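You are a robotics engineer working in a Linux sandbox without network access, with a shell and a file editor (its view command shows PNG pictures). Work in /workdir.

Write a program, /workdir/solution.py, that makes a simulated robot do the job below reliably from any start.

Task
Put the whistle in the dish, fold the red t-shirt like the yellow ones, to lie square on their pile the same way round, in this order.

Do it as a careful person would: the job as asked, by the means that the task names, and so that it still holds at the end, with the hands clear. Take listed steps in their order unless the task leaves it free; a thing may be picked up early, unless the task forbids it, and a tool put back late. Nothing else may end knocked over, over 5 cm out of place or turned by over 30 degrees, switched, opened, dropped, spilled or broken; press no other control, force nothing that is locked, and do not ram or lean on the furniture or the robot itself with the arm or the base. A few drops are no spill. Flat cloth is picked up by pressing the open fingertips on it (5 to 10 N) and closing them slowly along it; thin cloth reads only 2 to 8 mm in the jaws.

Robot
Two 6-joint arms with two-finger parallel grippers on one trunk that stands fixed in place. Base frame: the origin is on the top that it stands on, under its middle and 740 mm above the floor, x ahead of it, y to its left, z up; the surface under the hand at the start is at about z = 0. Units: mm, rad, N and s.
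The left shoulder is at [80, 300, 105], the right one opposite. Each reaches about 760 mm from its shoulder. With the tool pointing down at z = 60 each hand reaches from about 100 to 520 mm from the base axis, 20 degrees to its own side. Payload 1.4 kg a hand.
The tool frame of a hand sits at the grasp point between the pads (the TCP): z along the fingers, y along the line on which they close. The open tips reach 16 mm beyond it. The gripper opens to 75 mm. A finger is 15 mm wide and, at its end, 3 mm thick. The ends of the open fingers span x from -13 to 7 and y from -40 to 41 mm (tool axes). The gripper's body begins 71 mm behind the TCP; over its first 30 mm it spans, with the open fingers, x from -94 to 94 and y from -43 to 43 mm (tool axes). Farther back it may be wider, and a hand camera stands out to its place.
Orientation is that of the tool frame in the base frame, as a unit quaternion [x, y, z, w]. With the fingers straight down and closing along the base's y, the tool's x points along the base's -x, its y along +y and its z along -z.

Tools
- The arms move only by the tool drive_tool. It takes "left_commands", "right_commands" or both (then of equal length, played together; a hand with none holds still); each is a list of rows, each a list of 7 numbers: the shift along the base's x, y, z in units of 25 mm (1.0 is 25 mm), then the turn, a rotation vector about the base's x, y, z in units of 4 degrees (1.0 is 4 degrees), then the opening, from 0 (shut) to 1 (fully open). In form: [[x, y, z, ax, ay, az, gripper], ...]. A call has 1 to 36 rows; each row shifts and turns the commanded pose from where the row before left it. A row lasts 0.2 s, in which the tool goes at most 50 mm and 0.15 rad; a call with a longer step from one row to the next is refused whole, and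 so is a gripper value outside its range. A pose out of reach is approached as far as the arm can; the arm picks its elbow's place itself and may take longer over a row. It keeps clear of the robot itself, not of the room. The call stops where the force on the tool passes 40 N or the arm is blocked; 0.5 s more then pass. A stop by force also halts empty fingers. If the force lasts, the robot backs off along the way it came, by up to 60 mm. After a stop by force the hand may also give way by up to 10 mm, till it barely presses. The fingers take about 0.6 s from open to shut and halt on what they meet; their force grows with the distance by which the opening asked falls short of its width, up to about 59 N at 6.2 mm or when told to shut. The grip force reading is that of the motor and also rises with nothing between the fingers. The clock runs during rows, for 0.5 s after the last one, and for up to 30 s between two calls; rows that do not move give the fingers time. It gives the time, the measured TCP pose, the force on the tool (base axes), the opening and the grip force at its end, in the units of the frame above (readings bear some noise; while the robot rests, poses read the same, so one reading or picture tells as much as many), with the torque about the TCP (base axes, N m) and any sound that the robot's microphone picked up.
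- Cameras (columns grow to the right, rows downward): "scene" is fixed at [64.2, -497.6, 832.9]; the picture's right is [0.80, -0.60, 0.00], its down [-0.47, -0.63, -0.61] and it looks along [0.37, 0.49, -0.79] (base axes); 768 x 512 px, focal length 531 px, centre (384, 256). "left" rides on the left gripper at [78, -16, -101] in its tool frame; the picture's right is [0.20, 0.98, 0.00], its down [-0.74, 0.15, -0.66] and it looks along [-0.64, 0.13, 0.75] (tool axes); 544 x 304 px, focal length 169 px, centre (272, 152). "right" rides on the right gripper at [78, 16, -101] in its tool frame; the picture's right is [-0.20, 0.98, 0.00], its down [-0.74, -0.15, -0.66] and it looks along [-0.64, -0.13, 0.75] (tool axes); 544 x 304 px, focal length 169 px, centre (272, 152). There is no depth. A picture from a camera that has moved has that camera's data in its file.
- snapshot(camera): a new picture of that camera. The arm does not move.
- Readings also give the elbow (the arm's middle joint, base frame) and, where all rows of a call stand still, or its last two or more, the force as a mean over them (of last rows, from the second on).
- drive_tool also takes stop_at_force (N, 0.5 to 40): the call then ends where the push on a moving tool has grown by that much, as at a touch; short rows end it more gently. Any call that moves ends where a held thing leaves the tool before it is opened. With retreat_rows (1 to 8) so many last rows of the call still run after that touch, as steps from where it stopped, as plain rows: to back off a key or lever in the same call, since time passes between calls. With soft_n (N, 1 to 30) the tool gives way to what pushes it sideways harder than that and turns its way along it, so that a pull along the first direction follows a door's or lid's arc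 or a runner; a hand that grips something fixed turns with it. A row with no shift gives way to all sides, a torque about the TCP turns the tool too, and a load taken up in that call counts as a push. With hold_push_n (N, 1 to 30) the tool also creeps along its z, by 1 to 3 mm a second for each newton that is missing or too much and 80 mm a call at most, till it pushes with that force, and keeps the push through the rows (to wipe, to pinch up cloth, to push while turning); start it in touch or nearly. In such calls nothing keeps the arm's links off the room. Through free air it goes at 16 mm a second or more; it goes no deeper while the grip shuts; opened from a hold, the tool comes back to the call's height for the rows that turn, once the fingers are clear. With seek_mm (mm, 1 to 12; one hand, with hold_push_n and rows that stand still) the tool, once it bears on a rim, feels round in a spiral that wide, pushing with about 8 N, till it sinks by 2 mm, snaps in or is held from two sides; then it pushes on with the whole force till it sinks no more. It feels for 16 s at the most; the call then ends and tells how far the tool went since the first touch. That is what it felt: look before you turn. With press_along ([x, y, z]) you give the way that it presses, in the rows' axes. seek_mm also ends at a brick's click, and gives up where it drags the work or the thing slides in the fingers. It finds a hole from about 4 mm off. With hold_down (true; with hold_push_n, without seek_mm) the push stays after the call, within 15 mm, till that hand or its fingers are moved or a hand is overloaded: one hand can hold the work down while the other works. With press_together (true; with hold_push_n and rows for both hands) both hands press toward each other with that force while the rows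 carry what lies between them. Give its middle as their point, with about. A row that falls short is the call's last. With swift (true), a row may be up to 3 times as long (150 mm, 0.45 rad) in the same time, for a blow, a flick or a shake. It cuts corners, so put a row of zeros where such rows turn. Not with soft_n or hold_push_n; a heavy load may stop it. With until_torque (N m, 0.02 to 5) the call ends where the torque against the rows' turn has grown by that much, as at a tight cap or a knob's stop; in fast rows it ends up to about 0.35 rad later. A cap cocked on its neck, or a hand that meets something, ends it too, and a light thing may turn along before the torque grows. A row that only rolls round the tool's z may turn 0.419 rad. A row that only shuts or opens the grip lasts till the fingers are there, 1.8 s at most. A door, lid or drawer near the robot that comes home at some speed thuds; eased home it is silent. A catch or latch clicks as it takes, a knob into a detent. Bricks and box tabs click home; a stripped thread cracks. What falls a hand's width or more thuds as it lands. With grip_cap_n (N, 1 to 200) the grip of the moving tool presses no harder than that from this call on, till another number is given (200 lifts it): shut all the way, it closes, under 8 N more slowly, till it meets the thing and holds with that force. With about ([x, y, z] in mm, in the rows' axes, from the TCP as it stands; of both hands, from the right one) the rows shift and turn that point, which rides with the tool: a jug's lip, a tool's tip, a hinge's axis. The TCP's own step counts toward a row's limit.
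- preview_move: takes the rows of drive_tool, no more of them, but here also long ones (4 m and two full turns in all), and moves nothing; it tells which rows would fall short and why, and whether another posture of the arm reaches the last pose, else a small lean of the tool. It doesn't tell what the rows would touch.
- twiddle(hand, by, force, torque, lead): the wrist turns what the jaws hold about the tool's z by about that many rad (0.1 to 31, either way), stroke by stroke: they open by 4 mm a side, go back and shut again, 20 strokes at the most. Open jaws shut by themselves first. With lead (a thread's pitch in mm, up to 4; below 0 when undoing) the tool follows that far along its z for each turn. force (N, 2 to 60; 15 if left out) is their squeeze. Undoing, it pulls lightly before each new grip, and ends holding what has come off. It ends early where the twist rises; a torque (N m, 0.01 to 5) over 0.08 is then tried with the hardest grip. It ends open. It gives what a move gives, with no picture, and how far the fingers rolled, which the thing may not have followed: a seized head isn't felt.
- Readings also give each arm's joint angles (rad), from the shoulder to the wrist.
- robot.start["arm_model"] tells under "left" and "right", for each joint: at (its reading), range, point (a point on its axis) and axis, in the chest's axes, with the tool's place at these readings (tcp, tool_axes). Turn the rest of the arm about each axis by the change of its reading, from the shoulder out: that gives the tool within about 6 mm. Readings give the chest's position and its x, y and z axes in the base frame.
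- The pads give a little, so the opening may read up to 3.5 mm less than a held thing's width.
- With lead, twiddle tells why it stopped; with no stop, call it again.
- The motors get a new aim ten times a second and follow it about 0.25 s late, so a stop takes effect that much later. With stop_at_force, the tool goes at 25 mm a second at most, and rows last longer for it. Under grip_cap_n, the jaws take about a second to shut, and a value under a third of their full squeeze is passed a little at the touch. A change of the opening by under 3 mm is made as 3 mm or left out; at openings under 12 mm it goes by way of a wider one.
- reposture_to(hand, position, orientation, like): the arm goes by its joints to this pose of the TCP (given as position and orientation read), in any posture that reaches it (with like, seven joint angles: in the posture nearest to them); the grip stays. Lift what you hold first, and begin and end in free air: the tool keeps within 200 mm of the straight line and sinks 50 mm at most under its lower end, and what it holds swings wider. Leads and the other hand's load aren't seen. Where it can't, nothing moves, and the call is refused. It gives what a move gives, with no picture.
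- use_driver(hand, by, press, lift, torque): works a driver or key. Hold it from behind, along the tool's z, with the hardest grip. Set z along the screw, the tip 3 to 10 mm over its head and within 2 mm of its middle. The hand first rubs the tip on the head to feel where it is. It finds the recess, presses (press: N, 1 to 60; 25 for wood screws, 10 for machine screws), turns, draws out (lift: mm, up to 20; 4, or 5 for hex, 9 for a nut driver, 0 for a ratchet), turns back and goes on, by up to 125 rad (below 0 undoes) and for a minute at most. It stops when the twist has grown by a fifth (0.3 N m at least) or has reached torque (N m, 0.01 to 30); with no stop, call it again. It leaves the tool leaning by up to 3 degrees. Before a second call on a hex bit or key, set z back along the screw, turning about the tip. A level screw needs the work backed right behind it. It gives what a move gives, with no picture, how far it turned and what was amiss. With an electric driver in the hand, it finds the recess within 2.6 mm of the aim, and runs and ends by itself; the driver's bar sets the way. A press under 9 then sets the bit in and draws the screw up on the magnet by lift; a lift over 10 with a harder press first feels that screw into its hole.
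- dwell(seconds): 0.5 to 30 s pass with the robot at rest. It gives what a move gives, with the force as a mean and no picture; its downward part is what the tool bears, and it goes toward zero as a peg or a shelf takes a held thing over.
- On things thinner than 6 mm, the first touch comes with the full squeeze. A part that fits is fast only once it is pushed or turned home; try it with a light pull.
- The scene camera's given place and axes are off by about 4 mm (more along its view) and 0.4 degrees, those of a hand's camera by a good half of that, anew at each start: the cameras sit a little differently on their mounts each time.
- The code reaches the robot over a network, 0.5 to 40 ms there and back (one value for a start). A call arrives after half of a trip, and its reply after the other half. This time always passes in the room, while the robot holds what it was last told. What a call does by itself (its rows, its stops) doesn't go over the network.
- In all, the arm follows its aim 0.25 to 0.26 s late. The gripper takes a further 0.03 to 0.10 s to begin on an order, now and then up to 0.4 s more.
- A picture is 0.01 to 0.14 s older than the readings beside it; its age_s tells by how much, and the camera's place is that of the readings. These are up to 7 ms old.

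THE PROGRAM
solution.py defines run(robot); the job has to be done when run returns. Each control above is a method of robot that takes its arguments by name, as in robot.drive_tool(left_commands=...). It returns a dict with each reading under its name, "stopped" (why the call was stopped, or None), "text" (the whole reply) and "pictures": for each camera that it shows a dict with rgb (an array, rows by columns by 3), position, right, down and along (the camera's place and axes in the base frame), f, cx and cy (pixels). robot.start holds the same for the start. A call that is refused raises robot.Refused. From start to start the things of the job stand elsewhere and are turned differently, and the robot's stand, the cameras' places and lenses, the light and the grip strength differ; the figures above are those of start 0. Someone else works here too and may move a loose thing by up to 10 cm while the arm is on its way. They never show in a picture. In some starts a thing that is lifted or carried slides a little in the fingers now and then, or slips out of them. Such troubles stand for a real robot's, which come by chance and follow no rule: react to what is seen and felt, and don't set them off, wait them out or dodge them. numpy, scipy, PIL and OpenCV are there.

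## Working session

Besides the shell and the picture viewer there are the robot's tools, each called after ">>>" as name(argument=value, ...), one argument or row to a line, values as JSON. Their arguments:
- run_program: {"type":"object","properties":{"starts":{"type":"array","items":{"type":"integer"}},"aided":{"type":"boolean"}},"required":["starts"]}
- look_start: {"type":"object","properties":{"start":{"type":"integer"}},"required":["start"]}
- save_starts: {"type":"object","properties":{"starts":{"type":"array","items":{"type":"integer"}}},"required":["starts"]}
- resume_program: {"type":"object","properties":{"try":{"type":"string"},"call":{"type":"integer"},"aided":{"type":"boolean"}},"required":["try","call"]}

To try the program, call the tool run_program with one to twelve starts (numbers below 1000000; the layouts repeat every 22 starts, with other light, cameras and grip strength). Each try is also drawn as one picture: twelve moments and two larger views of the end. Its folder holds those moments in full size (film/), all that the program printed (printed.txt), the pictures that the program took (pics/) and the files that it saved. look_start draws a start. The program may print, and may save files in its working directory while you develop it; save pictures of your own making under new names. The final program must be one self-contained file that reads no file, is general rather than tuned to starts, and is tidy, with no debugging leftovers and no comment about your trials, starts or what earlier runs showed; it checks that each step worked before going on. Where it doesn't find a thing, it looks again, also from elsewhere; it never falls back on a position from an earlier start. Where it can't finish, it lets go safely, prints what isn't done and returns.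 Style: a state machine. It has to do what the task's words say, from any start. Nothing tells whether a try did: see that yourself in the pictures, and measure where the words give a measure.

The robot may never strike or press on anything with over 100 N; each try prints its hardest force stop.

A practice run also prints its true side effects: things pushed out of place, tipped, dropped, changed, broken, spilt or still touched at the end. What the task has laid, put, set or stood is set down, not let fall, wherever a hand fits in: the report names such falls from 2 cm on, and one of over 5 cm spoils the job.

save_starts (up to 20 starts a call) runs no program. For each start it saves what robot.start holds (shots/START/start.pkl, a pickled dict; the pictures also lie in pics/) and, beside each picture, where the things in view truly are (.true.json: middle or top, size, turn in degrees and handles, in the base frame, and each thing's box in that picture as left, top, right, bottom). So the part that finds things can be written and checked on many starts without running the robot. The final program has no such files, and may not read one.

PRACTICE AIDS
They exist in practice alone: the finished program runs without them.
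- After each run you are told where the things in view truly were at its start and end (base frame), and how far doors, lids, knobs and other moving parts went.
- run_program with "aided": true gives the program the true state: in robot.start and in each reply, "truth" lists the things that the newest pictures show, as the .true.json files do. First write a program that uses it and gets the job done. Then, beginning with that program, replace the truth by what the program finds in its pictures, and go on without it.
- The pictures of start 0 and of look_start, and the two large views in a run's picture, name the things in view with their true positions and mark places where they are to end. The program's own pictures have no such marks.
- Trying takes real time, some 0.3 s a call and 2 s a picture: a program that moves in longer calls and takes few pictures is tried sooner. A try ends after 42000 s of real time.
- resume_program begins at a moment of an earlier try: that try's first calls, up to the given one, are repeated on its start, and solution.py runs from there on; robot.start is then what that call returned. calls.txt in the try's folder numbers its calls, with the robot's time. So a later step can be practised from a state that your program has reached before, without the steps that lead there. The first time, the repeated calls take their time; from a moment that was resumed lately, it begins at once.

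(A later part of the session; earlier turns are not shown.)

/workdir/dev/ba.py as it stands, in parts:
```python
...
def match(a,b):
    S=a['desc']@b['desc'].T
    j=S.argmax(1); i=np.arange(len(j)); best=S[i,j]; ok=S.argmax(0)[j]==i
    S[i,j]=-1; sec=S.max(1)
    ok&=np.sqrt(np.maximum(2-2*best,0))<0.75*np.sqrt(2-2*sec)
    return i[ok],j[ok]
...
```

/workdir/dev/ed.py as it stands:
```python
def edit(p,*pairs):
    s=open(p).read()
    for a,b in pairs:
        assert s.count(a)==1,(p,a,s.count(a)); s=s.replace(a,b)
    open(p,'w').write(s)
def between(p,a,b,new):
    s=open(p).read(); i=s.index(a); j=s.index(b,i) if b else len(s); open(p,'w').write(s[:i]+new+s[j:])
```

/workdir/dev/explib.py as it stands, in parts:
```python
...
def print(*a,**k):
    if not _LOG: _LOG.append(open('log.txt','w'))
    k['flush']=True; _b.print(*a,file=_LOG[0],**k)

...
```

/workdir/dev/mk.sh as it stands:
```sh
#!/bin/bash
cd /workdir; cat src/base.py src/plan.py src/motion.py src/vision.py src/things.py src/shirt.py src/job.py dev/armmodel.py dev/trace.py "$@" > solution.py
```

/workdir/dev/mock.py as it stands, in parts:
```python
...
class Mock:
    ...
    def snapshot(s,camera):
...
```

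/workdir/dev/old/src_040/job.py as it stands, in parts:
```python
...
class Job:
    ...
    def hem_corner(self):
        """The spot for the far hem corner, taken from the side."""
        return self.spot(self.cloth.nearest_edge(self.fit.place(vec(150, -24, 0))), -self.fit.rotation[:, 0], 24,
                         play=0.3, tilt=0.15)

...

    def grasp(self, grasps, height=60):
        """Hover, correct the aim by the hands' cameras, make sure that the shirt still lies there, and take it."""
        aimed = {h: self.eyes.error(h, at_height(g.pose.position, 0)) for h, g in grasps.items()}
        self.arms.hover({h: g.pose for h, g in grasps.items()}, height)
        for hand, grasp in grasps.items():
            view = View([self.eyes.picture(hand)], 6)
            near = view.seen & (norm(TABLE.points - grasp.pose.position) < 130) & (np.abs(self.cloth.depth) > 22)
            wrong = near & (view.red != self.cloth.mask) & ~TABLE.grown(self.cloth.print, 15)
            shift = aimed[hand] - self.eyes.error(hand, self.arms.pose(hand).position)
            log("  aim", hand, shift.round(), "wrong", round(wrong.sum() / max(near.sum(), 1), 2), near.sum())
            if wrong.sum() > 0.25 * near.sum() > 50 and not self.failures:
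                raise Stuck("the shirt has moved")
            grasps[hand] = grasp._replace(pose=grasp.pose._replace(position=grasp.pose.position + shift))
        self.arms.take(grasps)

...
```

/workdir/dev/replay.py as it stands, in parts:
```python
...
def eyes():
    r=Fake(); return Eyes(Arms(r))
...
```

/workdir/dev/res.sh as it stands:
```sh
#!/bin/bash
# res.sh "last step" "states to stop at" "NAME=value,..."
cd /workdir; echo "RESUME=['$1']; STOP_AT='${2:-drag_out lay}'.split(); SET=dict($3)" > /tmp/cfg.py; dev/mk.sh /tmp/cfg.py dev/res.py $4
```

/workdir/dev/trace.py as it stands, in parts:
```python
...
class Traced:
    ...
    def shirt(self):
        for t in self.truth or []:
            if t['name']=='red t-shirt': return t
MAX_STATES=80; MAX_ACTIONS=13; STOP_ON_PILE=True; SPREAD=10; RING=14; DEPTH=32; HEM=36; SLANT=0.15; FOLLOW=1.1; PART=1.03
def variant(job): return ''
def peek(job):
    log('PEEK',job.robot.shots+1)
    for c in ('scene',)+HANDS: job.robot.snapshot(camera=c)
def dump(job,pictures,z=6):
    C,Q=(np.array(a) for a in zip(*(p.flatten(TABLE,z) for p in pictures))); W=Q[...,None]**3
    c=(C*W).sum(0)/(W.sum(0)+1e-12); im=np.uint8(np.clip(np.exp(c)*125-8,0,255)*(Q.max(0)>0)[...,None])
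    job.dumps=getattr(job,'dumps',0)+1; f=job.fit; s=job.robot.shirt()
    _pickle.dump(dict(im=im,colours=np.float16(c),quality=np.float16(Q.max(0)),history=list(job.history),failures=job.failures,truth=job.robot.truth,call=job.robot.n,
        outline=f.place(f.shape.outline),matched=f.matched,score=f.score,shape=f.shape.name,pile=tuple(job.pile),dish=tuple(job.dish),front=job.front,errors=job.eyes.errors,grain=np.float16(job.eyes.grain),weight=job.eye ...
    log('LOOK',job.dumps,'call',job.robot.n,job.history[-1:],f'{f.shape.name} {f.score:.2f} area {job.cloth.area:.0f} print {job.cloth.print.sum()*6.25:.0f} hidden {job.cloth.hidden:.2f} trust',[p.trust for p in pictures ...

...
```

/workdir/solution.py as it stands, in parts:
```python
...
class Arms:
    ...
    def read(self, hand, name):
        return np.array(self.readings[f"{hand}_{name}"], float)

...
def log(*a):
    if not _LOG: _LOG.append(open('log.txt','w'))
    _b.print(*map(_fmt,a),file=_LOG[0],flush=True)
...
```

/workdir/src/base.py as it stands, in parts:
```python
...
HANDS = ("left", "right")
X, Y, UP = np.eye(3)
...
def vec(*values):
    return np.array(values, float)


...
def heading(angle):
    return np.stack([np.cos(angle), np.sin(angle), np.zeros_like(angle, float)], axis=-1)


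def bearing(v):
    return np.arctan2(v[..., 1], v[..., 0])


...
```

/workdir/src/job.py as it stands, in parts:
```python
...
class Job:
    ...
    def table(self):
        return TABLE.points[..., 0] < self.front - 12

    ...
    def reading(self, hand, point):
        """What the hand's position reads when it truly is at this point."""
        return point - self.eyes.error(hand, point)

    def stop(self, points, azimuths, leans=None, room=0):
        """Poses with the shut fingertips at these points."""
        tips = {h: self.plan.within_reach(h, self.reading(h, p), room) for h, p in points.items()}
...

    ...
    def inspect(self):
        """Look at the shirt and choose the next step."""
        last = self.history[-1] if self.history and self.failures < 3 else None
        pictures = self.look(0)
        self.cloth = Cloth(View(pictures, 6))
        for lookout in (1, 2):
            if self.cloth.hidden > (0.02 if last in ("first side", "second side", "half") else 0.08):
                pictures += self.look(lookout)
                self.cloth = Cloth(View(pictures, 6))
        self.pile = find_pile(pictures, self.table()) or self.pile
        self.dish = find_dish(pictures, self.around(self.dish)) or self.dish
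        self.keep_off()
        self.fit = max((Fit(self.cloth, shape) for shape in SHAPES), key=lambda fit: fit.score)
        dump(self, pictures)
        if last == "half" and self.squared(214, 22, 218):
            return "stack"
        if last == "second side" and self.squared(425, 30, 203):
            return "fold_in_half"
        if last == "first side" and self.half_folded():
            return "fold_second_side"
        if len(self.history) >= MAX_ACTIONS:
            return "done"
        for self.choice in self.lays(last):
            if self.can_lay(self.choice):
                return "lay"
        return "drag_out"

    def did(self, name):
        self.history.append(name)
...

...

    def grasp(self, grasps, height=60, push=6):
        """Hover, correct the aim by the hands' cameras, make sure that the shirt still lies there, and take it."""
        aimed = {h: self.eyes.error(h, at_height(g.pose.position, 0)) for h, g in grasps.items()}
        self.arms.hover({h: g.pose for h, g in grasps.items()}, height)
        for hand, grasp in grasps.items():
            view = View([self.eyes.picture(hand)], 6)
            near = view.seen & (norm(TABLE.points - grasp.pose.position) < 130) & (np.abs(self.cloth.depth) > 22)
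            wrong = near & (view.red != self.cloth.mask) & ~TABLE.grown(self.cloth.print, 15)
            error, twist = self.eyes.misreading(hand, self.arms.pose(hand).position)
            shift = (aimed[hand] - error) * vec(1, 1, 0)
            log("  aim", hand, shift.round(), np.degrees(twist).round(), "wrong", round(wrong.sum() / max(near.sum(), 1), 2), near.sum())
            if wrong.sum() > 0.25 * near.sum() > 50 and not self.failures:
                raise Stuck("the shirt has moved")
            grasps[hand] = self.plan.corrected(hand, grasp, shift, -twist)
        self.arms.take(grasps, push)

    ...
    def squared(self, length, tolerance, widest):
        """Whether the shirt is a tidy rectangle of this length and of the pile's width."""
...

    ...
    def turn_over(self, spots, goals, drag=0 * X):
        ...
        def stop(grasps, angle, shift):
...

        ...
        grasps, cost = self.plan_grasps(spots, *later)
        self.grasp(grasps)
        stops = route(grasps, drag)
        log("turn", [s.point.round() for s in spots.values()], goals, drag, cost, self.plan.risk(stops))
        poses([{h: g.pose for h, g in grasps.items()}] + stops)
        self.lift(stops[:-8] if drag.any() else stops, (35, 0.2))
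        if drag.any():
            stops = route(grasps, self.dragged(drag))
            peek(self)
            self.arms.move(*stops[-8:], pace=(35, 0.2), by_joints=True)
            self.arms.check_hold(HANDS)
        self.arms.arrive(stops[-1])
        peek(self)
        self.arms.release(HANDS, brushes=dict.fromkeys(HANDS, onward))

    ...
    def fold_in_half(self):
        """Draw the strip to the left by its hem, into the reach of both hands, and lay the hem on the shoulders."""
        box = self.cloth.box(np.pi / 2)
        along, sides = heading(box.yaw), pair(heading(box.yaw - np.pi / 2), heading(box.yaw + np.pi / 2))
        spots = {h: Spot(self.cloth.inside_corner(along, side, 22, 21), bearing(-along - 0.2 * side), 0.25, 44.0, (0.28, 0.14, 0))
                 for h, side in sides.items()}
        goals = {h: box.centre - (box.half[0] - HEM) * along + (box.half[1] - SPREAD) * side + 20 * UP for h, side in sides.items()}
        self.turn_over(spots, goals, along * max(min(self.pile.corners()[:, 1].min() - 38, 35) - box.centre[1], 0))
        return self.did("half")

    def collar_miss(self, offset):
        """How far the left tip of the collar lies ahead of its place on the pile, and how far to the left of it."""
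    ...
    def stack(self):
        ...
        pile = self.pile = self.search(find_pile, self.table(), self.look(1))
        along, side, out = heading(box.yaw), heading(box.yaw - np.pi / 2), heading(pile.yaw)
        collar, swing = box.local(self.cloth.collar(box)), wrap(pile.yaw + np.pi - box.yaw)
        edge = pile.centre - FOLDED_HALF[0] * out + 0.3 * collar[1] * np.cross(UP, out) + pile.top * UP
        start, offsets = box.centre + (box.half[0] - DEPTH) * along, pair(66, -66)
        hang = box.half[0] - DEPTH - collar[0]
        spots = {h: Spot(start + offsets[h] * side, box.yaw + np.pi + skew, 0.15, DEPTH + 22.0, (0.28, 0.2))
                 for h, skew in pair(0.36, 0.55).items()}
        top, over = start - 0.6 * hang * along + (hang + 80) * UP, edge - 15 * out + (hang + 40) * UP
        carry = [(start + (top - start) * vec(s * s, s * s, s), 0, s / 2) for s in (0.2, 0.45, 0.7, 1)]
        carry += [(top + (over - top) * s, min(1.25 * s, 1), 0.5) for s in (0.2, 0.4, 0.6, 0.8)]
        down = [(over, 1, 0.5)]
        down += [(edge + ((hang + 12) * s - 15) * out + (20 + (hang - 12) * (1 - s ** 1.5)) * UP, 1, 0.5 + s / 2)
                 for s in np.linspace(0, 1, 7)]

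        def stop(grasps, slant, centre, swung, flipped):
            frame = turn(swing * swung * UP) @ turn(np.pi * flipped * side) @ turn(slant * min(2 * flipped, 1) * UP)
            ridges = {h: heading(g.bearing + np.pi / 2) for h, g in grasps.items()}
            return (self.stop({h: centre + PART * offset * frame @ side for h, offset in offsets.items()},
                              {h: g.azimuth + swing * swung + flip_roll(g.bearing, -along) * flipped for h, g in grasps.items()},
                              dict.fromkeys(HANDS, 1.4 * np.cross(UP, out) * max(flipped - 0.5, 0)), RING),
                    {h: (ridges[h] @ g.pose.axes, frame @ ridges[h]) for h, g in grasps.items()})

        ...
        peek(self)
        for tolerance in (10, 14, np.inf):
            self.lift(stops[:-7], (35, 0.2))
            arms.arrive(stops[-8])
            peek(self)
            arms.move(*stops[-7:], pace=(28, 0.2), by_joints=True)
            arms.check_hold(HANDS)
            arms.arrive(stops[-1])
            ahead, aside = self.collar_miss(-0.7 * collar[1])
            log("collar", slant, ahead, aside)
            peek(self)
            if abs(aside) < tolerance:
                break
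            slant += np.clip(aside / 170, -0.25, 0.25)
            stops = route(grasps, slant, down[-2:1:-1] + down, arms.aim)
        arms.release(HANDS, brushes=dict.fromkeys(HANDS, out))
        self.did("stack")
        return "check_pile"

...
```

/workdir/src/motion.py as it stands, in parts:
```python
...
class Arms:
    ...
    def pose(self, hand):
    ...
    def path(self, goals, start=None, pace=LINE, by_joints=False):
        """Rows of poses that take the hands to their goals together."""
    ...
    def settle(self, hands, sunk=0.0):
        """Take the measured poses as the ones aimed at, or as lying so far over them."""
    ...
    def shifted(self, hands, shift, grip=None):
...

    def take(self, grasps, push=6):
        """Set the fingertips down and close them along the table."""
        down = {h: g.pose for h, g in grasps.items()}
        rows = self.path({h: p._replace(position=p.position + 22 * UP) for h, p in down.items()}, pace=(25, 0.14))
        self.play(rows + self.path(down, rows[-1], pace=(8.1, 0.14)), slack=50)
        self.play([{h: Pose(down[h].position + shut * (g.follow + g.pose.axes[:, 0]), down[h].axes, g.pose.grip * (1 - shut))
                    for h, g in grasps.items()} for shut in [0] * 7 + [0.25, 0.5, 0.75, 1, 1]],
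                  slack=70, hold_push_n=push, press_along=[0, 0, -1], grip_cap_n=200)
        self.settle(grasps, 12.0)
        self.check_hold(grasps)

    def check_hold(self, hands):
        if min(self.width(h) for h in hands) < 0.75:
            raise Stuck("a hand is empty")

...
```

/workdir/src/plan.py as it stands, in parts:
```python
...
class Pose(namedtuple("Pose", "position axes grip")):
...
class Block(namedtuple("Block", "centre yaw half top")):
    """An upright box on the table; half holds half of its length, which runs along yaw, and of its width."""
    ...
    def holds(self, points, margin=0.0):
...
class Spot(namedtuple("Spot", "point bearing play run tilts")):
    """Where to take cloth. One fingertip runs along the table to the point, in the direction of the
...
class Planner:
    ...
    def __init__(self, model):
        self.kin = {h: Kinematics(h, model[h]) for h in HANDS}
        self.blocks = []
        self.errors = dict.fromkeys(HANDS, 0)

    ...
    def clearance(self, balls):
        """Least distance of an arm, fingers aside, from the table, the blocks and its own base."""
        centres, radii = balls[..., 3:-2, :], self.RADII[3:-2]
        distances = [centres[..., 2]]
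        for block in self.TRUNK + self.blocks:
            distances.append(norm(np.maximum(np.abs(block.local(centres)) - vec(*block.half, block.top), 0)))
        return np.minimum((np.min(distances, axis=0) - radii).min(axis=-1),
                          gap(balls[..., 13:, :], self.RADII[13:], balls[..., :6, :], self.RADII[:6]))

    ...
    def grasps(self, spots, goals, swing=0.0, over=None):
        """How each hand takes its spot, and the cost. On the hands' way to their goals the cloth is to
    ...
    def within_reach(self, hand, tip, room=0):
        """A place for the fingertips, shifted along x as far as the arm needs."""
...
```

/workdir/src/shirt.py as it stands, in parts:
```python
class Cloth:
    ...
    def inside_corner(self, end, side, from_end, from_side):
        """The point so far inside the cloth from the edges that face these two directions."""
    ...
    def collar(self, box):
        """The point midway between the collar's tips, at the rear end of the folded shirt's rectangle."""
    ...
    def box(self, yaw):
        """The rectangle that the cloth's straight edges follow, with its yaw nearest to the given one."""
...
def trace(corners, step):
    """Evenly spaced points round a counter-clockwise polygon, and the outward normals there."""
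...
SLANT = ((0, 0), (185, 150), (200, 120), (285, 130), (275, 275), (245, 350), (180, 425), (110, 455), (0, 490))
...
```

```bash
cd /workdir && sed -n '/STATE fold_in_half/,/STATE inspect/p' runs/053_start154/log.txt | grep -v "snap\|rehearse" | cut -c1-330 | sed -n '7,9p;20,26p;30,33p'; grep -h "robot's body\|meet the robot" runs/0[45]*/log.txt | sed 's/F\[[^]]*\]//g' | cut -c1-240 | head -20; grep "TROUBLE.*held" -B3 runs/053_start154/log.txt runs/053_start165/log.txt | cut -c14-260
```

```text
[210] w2876 t306.7 | l [314, -27, 25] F[-2, 3, 5] w2.5 g59 | r [179, -8, 23] F[-1, 2, 6] w2.0 g58 
turn [[313,-46,0],[183,-20,-0]] {left:[298,-407,20] right:[138,-393,20]} [23,261,0] 1.11 3.68
      l [315,-10,4] z[-0.10,0.10,-1] y[0.10,1,0.10] r [175,-1,11] z[0.20,-0.20,-1] y[0.20,-0.90,0.30]
      l [337,63,170] z[0.20,-0,-1] y[0.10,1,-0] r [176,65,170] z[0.20,0.70,-0.60] y[0.10,-0.70,-0.70]
      l [333,5,163] z[0.40,-0.10,-0.90] y[0.40,0.90,0.10] r [171,5,163] z[0.20,0.70,-0.70] y[-0.10,-0.70,-0.70]
      l [329,-46,142] z[0.30,-0.10,-0.90] y[0.30,0.90,-0] r [165,-49,142] z[0.20,0.70,-0.70] y[-0.10,-0.70,-0.70]
      l [326,-88,109] z[0.30,-0.10,-0.90] y[0.30,1,0] r [161,-93,109] z[0.30,0.60,-0.70] y[-0.10,-0.70,-0.70]
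      l [324,-116,67] z[0.30,-0.10,-0.90] y[0.30,1,0] r [159,-122,67] z[0.30,0.50,-0.80] y[-0.10,-0.80,-0.60]
      l [323,-127,20] z[0.30,-0.10,-0.90] y[0.30,1,0] r [158,-134,20] z[0.30,0.40,-0.90] y[-0.20,-0.90,-0.40]
[211] w2915 t308.9 | l [321, -57, 104] F[-1, 3, -1] w2.5 g59 | r [161, -60, 123] F[1, 2, 1] w1.9 g59 
[217] w3076 t317.4 | l [318, -138, 51] F[1, -2, 1] w2.2 g59 | r [148, -150, 38] F[-2, 0, 0] w1.7 g59 
[218] w3096 t318.3 | l [316, -139, 35] F[1, 0, 1] w2.2 g59 | r [148, -150, 38] F[0, 1, 2] w1.7 g59  right hand out of reach, approached as far as the arm can: row 2 (row 2: the arm would meet the robot's body; short by 3.0 mm and 0.0 rad)
[219] w3110 t319.0 | l [315, -139, 35] F[0, 0, 1] w2.2 g59 | r [148, -150, 38] F[-1, 0, 1] w1.7 g60  right hand out of reach, approached as far as the arm can: row 1 (row 1: the arm would meet the robot's body; short by 5.0 mm and 0.0 rad)
PEEK 97
[218] w3096 t318.3 | l [316, -139, 35]  w2.2 g59 | r [148, -150, 38]  w1.7 g59  right hand out of reach, approached as far as the arm can: row 2 (row 2: the arm would meet the robot's body; short by 3.0 mm and 0.0 rad)
[219] w3110 t319.0 | l [315, -139, 35]  w2.2 g59 | r [148, -150, 38]  w1.7 g60  right hand out of reach, approached as far as the arm can: row 1 (row 1: the arm would meet the robot's body; short by 5.0 mm and 0.0 rad)
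[223] w3146 t320.8 | l [313, -140, 34]  w22.2 g0 | r [148, -146, 41]  w22.7 g0 stopped in row 6 (right hand): the arm was blocked (hand on the robot's body); the commanded pose is now the measured one right hand out of reach, approached as 
TROUBLE stopped in row 6 (right hand): the arm was blocked (hand on the robot's body); the commanded pose is now the measured one @turn_over>release>play
[224] w3166 t321.8 | l [314, -140, 34]  w34.2 g0 | r [148, -143, 44]  w33.7 g0 stopped in row 3 (right hand): the arm was blocked (hand on the robot's body); the commanded pose is now the measured one stops so far: 2 stopped in row 3 (right
[188] w2729 t286.7 | l [324, -194, 35]  w3.0 g10 | r [166, -194, 38]  w3.8 g6  right hand out of reach, approached as far as the arm can: row 2 (row 2: the arm would meet the robot's body; short by 5.0 mm and 0.0 rad)
[189] w2745 t287.4 | l [324, -194, 31]  w3.0 g10 | r [166, -194, 38]  w3.8 g6  right hand out of reach, approached as far as the arm can: row 1 (row 1: the arm would meet the robot's body; short by 4.0 mm and 0.0 rad)
[215] w3264 t325.1 | l [330, -195, 67]  w1.3 g53 | r [159, -221, 54]  w1.6 g53  right hand out of reach, approached as far as the arm can: row 16 (row 16: the arm would meet the robot's body; short by 4.0 mm and 0.035 rad)
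t154/log.txt-  aim right [-2,8,-0] [-2,1,4] wrong 0 4180
t154/log.txt-[248] w3379 t361.8 | r [165, -128, 25] F[-1, 0, 5] w34.0 g0  stops so far: 2
t154/log.txt-[249] w3440 t364.6 | r [166, -128, 26] F[-1, 0, 3] w7.7 g0 stopped in row 10 (right hand): the held thing left the tool; the commanded pose is now the measured one stops so far: 2 stopped in row 10 (right hand): the held thing left th
t154/log.txt:TROUBLE stopped in row 10 (right hand): the held thing left the tool; the commanded pose is now the measured one @grasp>take>play

t154/log.txt-  aim right [0,3,-0] [-1,2,4] wrong 0 4502
t154/log.txt-[257] w3499 t378.6 | r [311, -148, 25] F[1, 0, 3] w33.7 g0  stops so far: 2
t154/log.txt-[258] w3544 t381.3 | r [309, -149, 25] F[-1, 0, 1] w15.1 g2 stopped in row 9 (right hand): the held thing left the tool; the commanded pose is now the measured one stops so far: 2 stopped in row 9 (right hand): the held thing left the
t154/log.txt:TROUBLE stopped in row 9 (right hand): the held thing left the tool; the commanded pose is now the measured one @grasp>take>play

t154/log.txt-  aim right [-0,2,-0] [-2,1,4] wrong 0 4047
t154/log.txt-[266] w3672 t399.9 | r [323, -4, 31] F[0, 1, 2] w34.1 g0  stops so far: 2
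t154/log.txt-[267] w3714 t402.6 | r [320, -4, 29] F[0, 0, 2] w15.2 g2 stopped in row 9 (right hand): the held thing left the tool; the commanded pose is now the measured one stops so far: 2 stopped in row 9 (right hand): the held thing left the to
t154/log.txt:TROUBLE stopped in row 9 (right hand): the held thing left the tool; the commanded pose is now the measured one @grasp>take>play

t165/log.txt-[142] w2038 t217.8 | l [364, 5, 32] F[1, 0, 1] w40.9 g0 | r [327, -353, 23] F[-1, -1, 0] w33.9 g0 
t165/log.txt-[143] w2089 t220.7 | l [356, 3, 21] F[3, 0, 7] w1.8 g4 | r [328, -352, 17] F[0, -2, 7] w3.1 g52 
t165/log.txt-[144] w2106 t221.6 | l [329, 8, 65] F[0, 0, -1] w0.0 g40 | r [320, -350, 66] F[0, 0, -1] w3.1 g52 stopped in row 2 (left hand): the held thing left the tool; the commanded pose is now the measured one stopped in row 2 (left hand): the
t165/log.txt:TROUBLE stopped in row 2 (left hand): the held thing left the tool; the commanded pose is now the measured one @lift>play
```

```bash
cd /workdir && cat > dev/grips.py <<'EOF'
"""grips.py RUN...: jaw widths after each take, by step"""
import sys,glob,re,collections
for run in sys.argv[1:]:
    W=collections.defaultdict(list)
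    for d in sorted(glob.glob(f'/workdir/runs/{run}_start*')):
        L=open(d+'/log.txt').read().split('\n'); name=''
        for i,l in enumerate(L):
            if l.startswith('option'): opt=l.split(' [')[0][7:]
            if l.startswith('STATE'): name=l.split()[1]; name=opt if name=='lay' else name
            if l.startswith('  aim') and not any(x.startswith('  aim') for x in L[i+1:i+3]):
                calls=[x for x in L[i+1:i+4] if re.match(r'\[\d+\] w',x)]
                if len(calls)>1:
                    for h,w in re.findall(r'\| (\w) .*? w([\d.]+)',calls[1]): W[name,h].append(float(w))
    print(run)
    for k in sorted(W): print('  ',*k,' '.join('%.1f'%w for w in sorted(W[k])))
EOF
python3 dev/grips.py 043 053; grep -n -A3 "def hem_corner" runs/043_start153/solution.py; grep -n -A9 "def fold_in_half" runs/043_start153/solution.py | cut -c1-170
```

```text
043
   diagonal l 2.4 2.5 2.5 2.5 2.6 2.7 2.7 3.0 3.0 3.1 3.5 3.6 4.0
   diagonal r 2.3 2.7 2.7 2.8 2.9 3.0 3.1 3.2 3.5 3.6 3.8 3.9 4.7
   drag_out r 2.3 2.4 2.5 2.6 2.6 2.7 2.8 2.8 2.8 2.9 3.0 3.0 3.1 3.1 3.1 3.2 3.2 3.2 3.3 3.4 3.5 3.5 3.5 3.5 3.6 3.6 3.6 3.8 3.8 3.8 4.0 4.0 4.0 4.1 4.1 4.2 4.2 4.2 4.4 4.8
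   ends l 0.0 2.1 2.1 2.2 2.2 2.4 2.7 2.7 2.8 2.8 2.9 2.9 2.9 3.0 3.0 3.0 3.4 3.6 3.8 4.3
   ends r 2.4 2.6 2.7 2.8 2.8 3.2 3.3 3.4 3.4 3.4 3.5 3.6 3.6 3.6 4.0 4.2 4.2 4.4 4.4 4.6
   first side l 1.6 2.1 2.3 2.4 2.4 2.4 2.6 2.7 2.7 2.8 3.2
   first side r 2.9 3.0 3.0 3.0 3.1 3.1 3.1 3.2 3.2 3.8 4.4
   fold_in_half l 2.6 2.8 3.1 3.2 4.1 4.4 4.4 5.2 5.5
   fold_in_half r 2.1 2.3 2.8 3.0 3.1 3.1 3.2 3.6 3.9
   fold_second_side l 2.0 2.4 2.6 2.6 2.8 2.8 2.9 3.0 3.2 3.3
   fold_second_side r 1.0 1.9 2.0 2.0 2.5 2.6 2.6 2.8 2.9 3.2
   side l 0.0 0.0 1.6 1.9 2.4 2.7 2.7 2.7 2.8 2.8 2.9 2.9 3.0 3.1 3.2 3.2 3.2 3.2 3.2 3.2 3.3 3.4 3.5 3.5 3.5 3.6 3.8 3.8 4.3 4.6 4.8
   side r 1.8 1.9 1.9 2.0 2.1 2.4 2.4 2.6 2.6 2.7 2.7 2.7 2.7 2.8 2.8 2.8 2.8 2.8 2.8 2.9 2.9 2.9 2.9 2.9 3.0 3.1 3.2 3.2 3.2 3.3 3.6
   sleeves l 2.3 2.6 3.2 3.2
   sleeves r 2.7 2.8 3.1 3.4
   stack l 2.9 6.2 8.0 8.0 8.1 8.9 12.4
   stack r 4.4 5.2 7.0 7.6 8.1 8.7 11.1
053
   diagonal l 2.2 2.5 2.6 2.7 2.7 2.8 3.0 3.1 3.1 3.2 3.6 3.8 6.6
   diagonal r 3.0 3.1 3.1 3.2 3.3 3.4 3.5 3.8 3.8 3.8 4.0 4.2 4.4
   drag_out r 0.0 0.0 1.4 1.9 1.9 1.9 2.2 2.4 2.5 2.6 2.7 2.7 2.7 2.7 2.8 2.8 2.9 3.0 3.0 3.1 3.2 3.2 3.2 3.4 3.4 3.5 3.6 3.6 3.6 3.6 3.7 3.7 3.7 3.7 3.7 3.8 3.8 3.8 3.9 4.1 4.5 4.6 6.5 7.7 15.1 15.2
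   ends l 2.4 2.5 2.7 2.7 2.7 2.7 2.8 3.0 3.0 3.0 3.0 3.0 3.0 3.0 3.1 3.1 3.4 3.4 3.5 3.6 3.7 4.1 4.2 4.6
   ends r 1.7 2.6 2.7 2.8 2.9 3.0 3.0 3.0 3.1 3.1 3.2 3.5 3.5 3.6 3.6 3.7 3.7 3.8 3.8 3.8 3.8 4.0 4.0 4.8
   first side l 0.0 0.0 0.6 1.7 1.8 1.9 2.1 2.4 2.4 2.6 2.7 2.8 2.9 3.0 3.0 3.3
   first side r 2.8 2.9 2.9 3.0 3.0 3.0 3.0 3.1 3.1 3.1 3.1 3.1 3.3 3.9 4.1 4.4
   fold_in_half l 0.0 0.0 0.0 0.3 1.4 1.4 1.5 2.1 2.1 2.2 2.2 2.4 2.4 2.5 3.2 3.7
   fold_in_half r 0.0 1.7 1.9 2.0 2.1 2.7 2.7 3.0 3.0 3.3 3.3 3.3 3.6 3.6 4.0 4.3
   fold_second_side l 2.2 2.5 2.6 2.7 2.7 2.8 2.9 3.0 3.0 3.6 3.7
   fold_second_side r 1.6 1.6 2.0 2.3 2.4 2.6 2.7 2.7 2.7 2.8 2.9
   side l 2.0 2.5 2.8 2.8 2.9 3.0 3.0 3.1 3.1 3.1 3.2 3.2 3.3 3.3 3.6 3.6 4.0 4.2 4.4
   side r 2.4 2.5 2.5 2.6 2.7 2.7 2.7 2.8 2.8 2.8 2.8 2.8 2.9 2.9 3.0 3.0 3.3 3.4 3.6
   sleeves l 2.7 2.8 3.0 3.2 3.3 3.7 4.3
   sleeves r 1.6 2.6 2.7 3.0 3.2 3.3 3.4
   stack l 2.6 5.0 6.2 6.3 6.3 6.8 7.2 8.1 8.3
   stack r 5.0 5.3 5.5 5.9 5.9 6.1 6.6 6.6 8.8
1194:    def hem_corner(self):
1195-        """The spot for the far hem corner, taken from the side."""
1196-        return self.spot(self.cloth.nearest_edge(self.fit.place(vec(150, -24, 0))), -self.fit.rotation[:, 0], 22,
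1197-                         play=0.3, tilt=0.15)
1443:    def fold_in_half(self):
1444-        """Draw the strip to the left by its hem, into the reach of both hands, and lay the hem on the shoulders."""
1445-        box = self.cloth.box(np.pi / 2)
1446-        along, spots = heading(box.yaw), self.end_spots(box, INBOARD, 21)
1447-        fold = box.centre + (PACKET_LENGTH - box.half[0]) * along
1448-        drag = along * max(min(self.left_limit() - 25, 35) - fold[1], 0)
1449-        self.turn_over(spots, {h: mirrored(spots[h].point, fold, along) + drag + 20 * UP + spread * np.cross(along, UP)
1450-                               for h, spread in pair(4, -4).items()}, drag)
1451-        return self.did("half")
1452-
```

View /workdir/shots/0/pics/000_scene.png

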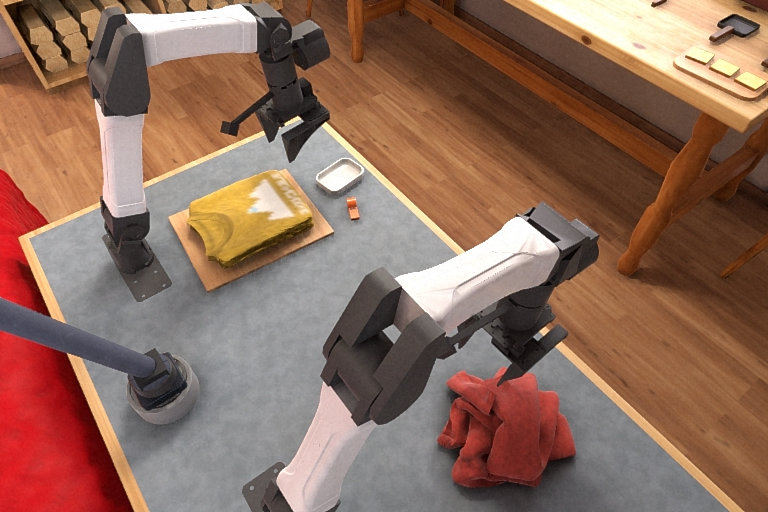

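```bash
cd /workdir && cat > /tmp/e.py <<'EOF'
from ed import *
edit('src/plan.py',
('''        self.blocks = []
''','''        self.body = self.TRUNK + [Block(kin.base, 0.0, vec(38, 102), 68.0) for kin in self.kin.values()]
        self.blocks = []
'''),
('balls[..., 3:-2, :], self.RADII[3:-2]','balls[..., 6:-2, :], self.RADII[6:-2]'),
('for block in self.TRUNK + self.blocks','for block in self.body + self.blocks'))
between('src/motion.py','    def take(self','    def check_hold','''    def take(self, grasps):
        """Set the fingertips down and close them along the table."""
        down, press = {h: g.pose for h, g in grasps.items()}, dict(hold_push_n=6, press_along=[0, 0, -1], grip_cap_n=200)
        rows = self.path({h: p._replace(position=p.position + 22 * UP) for h, p in down.items()}, pace=(25, 0.14))
        self.play(rows + self.path(down, rows[-1], pace=(8.1, 0.14)), slack=50)
        rows = [{h: Pose(down[h].position + shut * (g.follow + g.pose.axes[:, 0]), down[h].axes, g.pose.grip * (1 - shut))
                 for h, g in grasps.items()} for shut in [0] * 7 + [0.25, 0.5, 0.75, 1, 1]]
        try:
            self.play(rows, slack=70, **press)
        except Stuck:
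            if "left the tool" not in str(self.readings["stopped"]):
                raise
            self.play([self.shifted(grasps, 0, 0.0)] * 4, **press)
        self.settle(grasps, 12.0)
        self.check_hold(grasps)

''')
edit('src/job.py',
('def grasp(self, grasps, height=60, push=6):','def grasp(self, grasps, height=60):'),('self.arms.take(grasps, push)','self.arms.take(grasps)'),
('''-self.fit.rotation[:, 0], 22,
                         play=0.3, tilt=0.15)''','''-self.fit.rotation[:, 0], 24,
                         play=0.3, tilt=0.08)'''),
('''        spots = {h: Spot(self.cloth.inside_corner(along, side, 22, 21), bearing(-along - 0.2 * side), 0.25, 44.0, (0.28, 0.14, 0))
''','''        depth = 26 + 3 * self.failures
        spots = {h: Spot(self.cloth.inside_corner(along, side, depth, 21), bearing(-along - 0.2 * side), 0.25, depth + 21.0, (0.17, 0.08, 0))
'''),
('(box.half[0] - HEM) * along','(box.half[0] - depth - 14) * along'),
('''        if last == "half" and self.squared(214, 22, 218):
            return "stack"
        if last == "second side" and self.squared(425, 30, 203):
''','''        if last == "half" and self.pile.holds(self.cloth.centre, 40):
            self.did("stack")
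            return "check_pile"
        if last in ("second side", "half") and self.squared(214, 22, 218):
            return "stack"
        if last in ("first side", "second side") and self.squared(425, 30, 203):
'''))
between('src/job.py','        top, over = start','        def stop(grasps, slant','''
        def upright(z):
            """The place at this height over the pile that is nearest to its rear edge and within the left hand's reach."""
            tip = self.reading("left", edge + offsets["left"] * np.cross(UP, out) + z * UP)
            return edge + z * UP + out * ((self.plan.within_reach("left", tip - 8 * out, RING) - tip) @ out - 4)

        top, over, touch = start - 0.6 * hang * along + (hang + 90) * UP, upright(hang + 55), upright(hang - 12)
        end = edge + (113 + hang / 2) * out + 20 * UP
        carry = [(start + (top - start) * vec(s * s, s * s, s), 0, s / 2) for s in (0.2, 0.45, 0.7, 1)]
        carry += [(top + (over - top) * s, min(1.25 * s, 1), 0.5) for s in (0.2, 0.4, 0.6, 0.8)]
        down = [(over, 1, 0.5)] + [(touch + (end - touch) * vec(s, s, s ** 1.25), 1, 0.5 + s / 2) for s in np.linspace(0, 1, 7)]

''')
edit('src/job.py',('''            ahead, aside = self.collar_miss(-0.7 * collar[1])
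            log("collar", slant, ahead, aside)
            peek(self)
''','''            peek(self)
            aside = true_aside(self)
            log("collar", slant, aside)
'''),('slant += np.clip(aside / 170, -0.25, 0.25)','slant -= np.clip(aside / 190, -0.25, 0.25)'),('down[-2:1:-1] + down','down[-2:0:-1] + down'))
edit('dev/trace.py',('''    for c in ('scene',)+HANDS: job.robot.snapshot(camera=c)
''','''    n=job.robot.shots+1; P={c:job.robot.snapshot(camera=c)['pictures'][c] for c in ('scene',)+HANDS}
    for p in P.values(): p['rgb']=cv2.imencode('.jpg',np.uint8(p['rgb']),[1,97])[1]
    _pickle.dump(dict(pics=P,pile=tuple(job.pile),neutral=job.eyes.neutral,readings={k:v for k,v in job.arms.readings.items() if k.startswith(HANDS)}),open(f'peek_{n:03d}.pkl','wb'))
def true_aside(job):
    s=job.robot.shirt(); y=[t for t in job.robot.start.get('truth') or job.robot.truth or [] if 'yellow' in t['name'] and t['centre'][2]>30]
    if not s or not y: return 0
    return (vec(*s['neck'])-y[0]['centre'])@heading(np.radians(y[0]['yaw']))
'''),('RING=14','RING=6'),('HEM=36; SLANT=0.15; FOLLOW=1.1; ',''))
EOF
PYTHONPATH=dev python3 /tmp/e.py; cat dev/picno.py; grep -n "def load_pic" -A6 dev/util.py; dev/res.sh "second side" "" "" && PILES="285,185 292,282 282,235 255,109" STEP=10 L="1,2p;11,14p;18,19p" dev/m3.sh
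```

```text
import glob
def snap_path(run,n):
    """path of the n-th snapshot of a try (as numbered in log.txt)"""
    return [f for f in sorted(glob.glob(f'/workdir/runs/{run}/pics/*.png')) if '/000_' not in f][n-1]
4:def load_pic(path):
5-    c=json.load(open(path[:-4]+'.json'))
6-    c={k:(np.array(v) if isinstance(v,list) else v) for k,v in c.items()}
7-    c['rgb']=cv2.imread(path)[:,:,::-1].copy()
8-    return c
9-def project(c,P):
10-    d=np.asarray(P,float)-c['position']
PILE 285,185
MOCK step 11 call 59: arms 4 (row 5/25) pile 60 self 145
turn [[320,-33,0],[182,-26,-0]] {left:[310,-394,20] right:[150,-384,20]} [14.73,250,0] 1.69 0
stack [[311,6,0],[179,14,0]] 196 <284,180 0d 225x198> [381,180,70] 2.92 1.64
      l [300,28,10] z[0.10,-0.20,-1] y[-0.40,0.90,-0.20] r [164,35,12] z[0.30,-0.10,-1] y[-0.60,0.80,-0.30]
      l [204,248,301] z[0.70,-0,-0.70] y[-0.60,0.30,-0.70] r [199,112,301] z[0.20,0.80,-0.60] y[-1,0.10,-0.20]
      l [183,248,234] z[0.70,-0.10,-0.70] y[-0.40,0.70,-0.50] r [177,112,234] z[-0.10,0.70,-0.70] y[-1,0,0.10]
      l [212,248,217] z[0.60,0,-0.80] y[-0.70,0.50,-0.50] r [211,112,217] z[-0,0.70,-0.70] y[-1,0.10,0.10]
      l [245,248,193] z[0.50,0.10,-0.90] y[-0.70,0.60,-0.30] r [245,112,193] z[-0.20,0.70,-0.70] y[-1,0.10,0.30]
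      l [381,248,70] z[0,0.20,-1] y[-0.90,0.40,0.10] r [381,112,70] z[-0.20,0.70,-0.70] y[-0.60,0.50,0.60]
off hinge [[14,19],[30,15],[28,5],[22,6],[18,5],[18,3],[21,7],[30,5],[21,6],[35,5],[17,5],[12,6],[12,14],[9,7],[7,9],[10,15]]
PILE 292,282
turn [[320,-33,0],[182,-26,-0]] {left:[310,-394,20] right:[150,-384,20]} [14.73,250,0] 1.69 0.01
stack [[311,6,0],[179,14,0]] 196 <290,279 0d 222x190> [387,278,70] 0.73 0.14
      l [304,30,10] z[-0.20,-0.30,-0.90] y[-0.30,0.90,-0.20] r [164,35,10] z[0.10,-0.20,-1] y[-0.60,0.80,-0.20]
      l [206,347,301] z[0.70,0.40,-0.60] y[-0.70,0.40,-0.60] r [202,210,301] z[-0.10,0.90,-0.50] y[-1,0,0.20]
      l [185,346,234] z[0.60,0.40,-0.70] y[-0.80,0.30,-0.50] r [181,210,234] z[-0.30,0.80,-0.60] y[-0.90,-0.10,0.40]
      l [216,346,217] z[0.40,0.30,-0.90] y[-0.90,0.10,-0.40] r [215,210,217] z[-0.30,0.80,-0.50] y[-0.90,-0.10,0.40]
      l [250,346,193] z[0.30,0.10,-0.90] y[-0.90,0.10,-0.30] r [250,210,193] z[-0.30,0.80,-0.60] y[-0.90,-0,0.50]
      l [387,346,70] z[0,-0.20,-1] y[-0.90,0.40,-0.10] r [387,210,70] z[-0.10,0.80,-0.60] y[-0.70,0.40,0.60]
off hinge [[11,18],[16,16],[15,12],[20,5],[13,3],[11,6],[11,7],[6,11],[27,24],[25,17],[18,12],[11,10],[7,17],[4,18],[1,23],[7,34]]
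PILE 282,235
MOCK step 11 call 59: arms 16 (row 4/25) pile 67 self 141
turn [[320,-33,0],[182,-26,-0]] {left:[310,-394,20] right:[150,-384,20]} [14.75,251,0] 1.69 0.01
stack [[311,6,0],[179,14,0]] 196 <281,230 0d 225x192> [378,230,70] 0.73 0.38
      l [304,30,10] z[-0.20,-0.30,-0.90] y[-0.30,0.90,-0.20] r [164,35,10] z[0.10,-0.20,-1] y[-0.60,0.80,-0.20]
      l [213,298,301] z[0.70,0.20,-0.70] y[-0.70,0.10,-0.70] r [209,162,301] z[-0.10,0.80,-0.60] y[-1,0.10,0.20]
      l [193,298,234] z[0.60,0.20,-0.80] y[-0.80,0.10,-0.60] r [189,162,234] z[-0.20,0.60,-0.70] y[-1,-0,0.20]
      l [221,298,217] z[0.50,0,-0.90] y[-0.90,0.10,-0.50] r [220,162,217] z[-0.30,0.70,-0.70] y[-0.90,-0,0.40]
      l [252,298,193] z[0.30,-0.10,-0.90] y[-0.90,0.10,-0.30] r [252,162,193] z[-0.30,0.70,-0.70] y[-0.90,0,0.40]
      l [379,298,70] z[-0.10,-0.20,-1] y[-0.90,0.40,0] r [378,161,70] z[-0.30,0.80,-0.60] y[-0.60,0.30,0.80]
off hinge [[11,18],[16,15],[13,7],[9,7],[6,7],[12,4],[14,2],[8,4],[15,16],[12,8],[11,7],[11,3],[7,12],[3,14],[2,17],[6,25]]
PILE 255,109
turn [[320,-63,0],[182,-54,-0]] {left:[310,-423,20] right:[150,-414,20]} [12.34,213,0] 1.58 0.42
stack [[311,-46,0],[179,-38,0]] 197 <256,100 0d 220x198> [354,100,70] 2.20 0.31
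      l [300,-23,10] z[0.10,-0.20,-1] y[-0.40,0.90,-0.20] r [164,-17,12] z[0.40,-0,-0.90] y[-0.60,0.80,-0.30]
      l [138,168,302] z[0.60,-0.50,-0.70] y[-0.30,0.70,-0.70] r [131,32,302] z[0.10,0.80,-0.60] y[-1,0.10,-0.10]
      l [131,168,235] z[0.50,-0.40,-0.80] y[-0.30,0.70,-0.60] r [130,32,235] z[-0.10,0.70,-0.70] y[-1,0,0.10]
      l [168,168,218] z[0.50,-0.30,-0.80] y[-0.70,0.50,-0.60] r [168,32,218] z[-0,0.70,-0.70] y[-1,0.10,0.10]
      l [205,168,194] z[0.40,-0.10,-0.90] y[-0.80,0.40,-0.40] r [205,32,194] z[-0.20,0.70,-0.70] y[-1,0.10,0.30]
      l [354,168,70] z[0,0.20,-1] y[-0.90,0.40,0.10] r [354,32,70] z[-0.20,0.70,-0.70] y[-0.60,0.50,0.60]
off hinge [[14,15],[31,13],[22,6],[10,4],[4,3],[9,5],[23,1],[51,2],[51,1],[55,10],[38,12],[22,11],[10,16],[9,6],[7,2],[10,7]]
```

```bash
cd /workdir && sed -i 's/self.pile.corners()\[:, 1\].min() - 38, 35/self.pile.corners()[:, 1].min() - 46, 30/' src/job.py && dev/res.sh "second side" "" "" && STEP=8 PYTHONDONTWRITEBYTECODE=1 python3 dev/mock.py; grep "STATE\|TROUBLE" /tmp/mock/log.txt | tr '\n' ' '; PYTHONDONTWRITEBYTECODE=1 python3 dev/mock.py; grep "STATE\|TROUBLE" /tmp/mock/log.txt | tr '\n' ' '; ls -la /tmp/mock/peek* | tail -2; rm -rf dev/old/src_054; cp -r src dev/old/src_054
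```

```text
Not done: the red t-shirt does not lie neatly folded on the pile.
STATE survey STATE inspect STATE lay STATE survey STATE find_whistle STATE pick_whistle STATE place_whistle STATE find_whistle STATE inspect STATE drag_out STATE inspect STATE drag_out STATE inspect STATE lay STATE inspect STATE lay STATE inspect STATE lay STATE inspect STATE lay STATE inspect STATE lay STATE inspect STATE lay STATE inspect STATE fold_second_side STATE inspect STATE fold_in_half STATE inspect STATE stack STATE check_pile STATE find_whistle -rw-r--r-- 1 agent agent  84875 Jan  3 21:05 /tmp/mock/peek_091.pkl
-rw-r--r-- 1 agent agent 100512 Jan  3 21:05 /tmp/mock/peek_094.pkl
```

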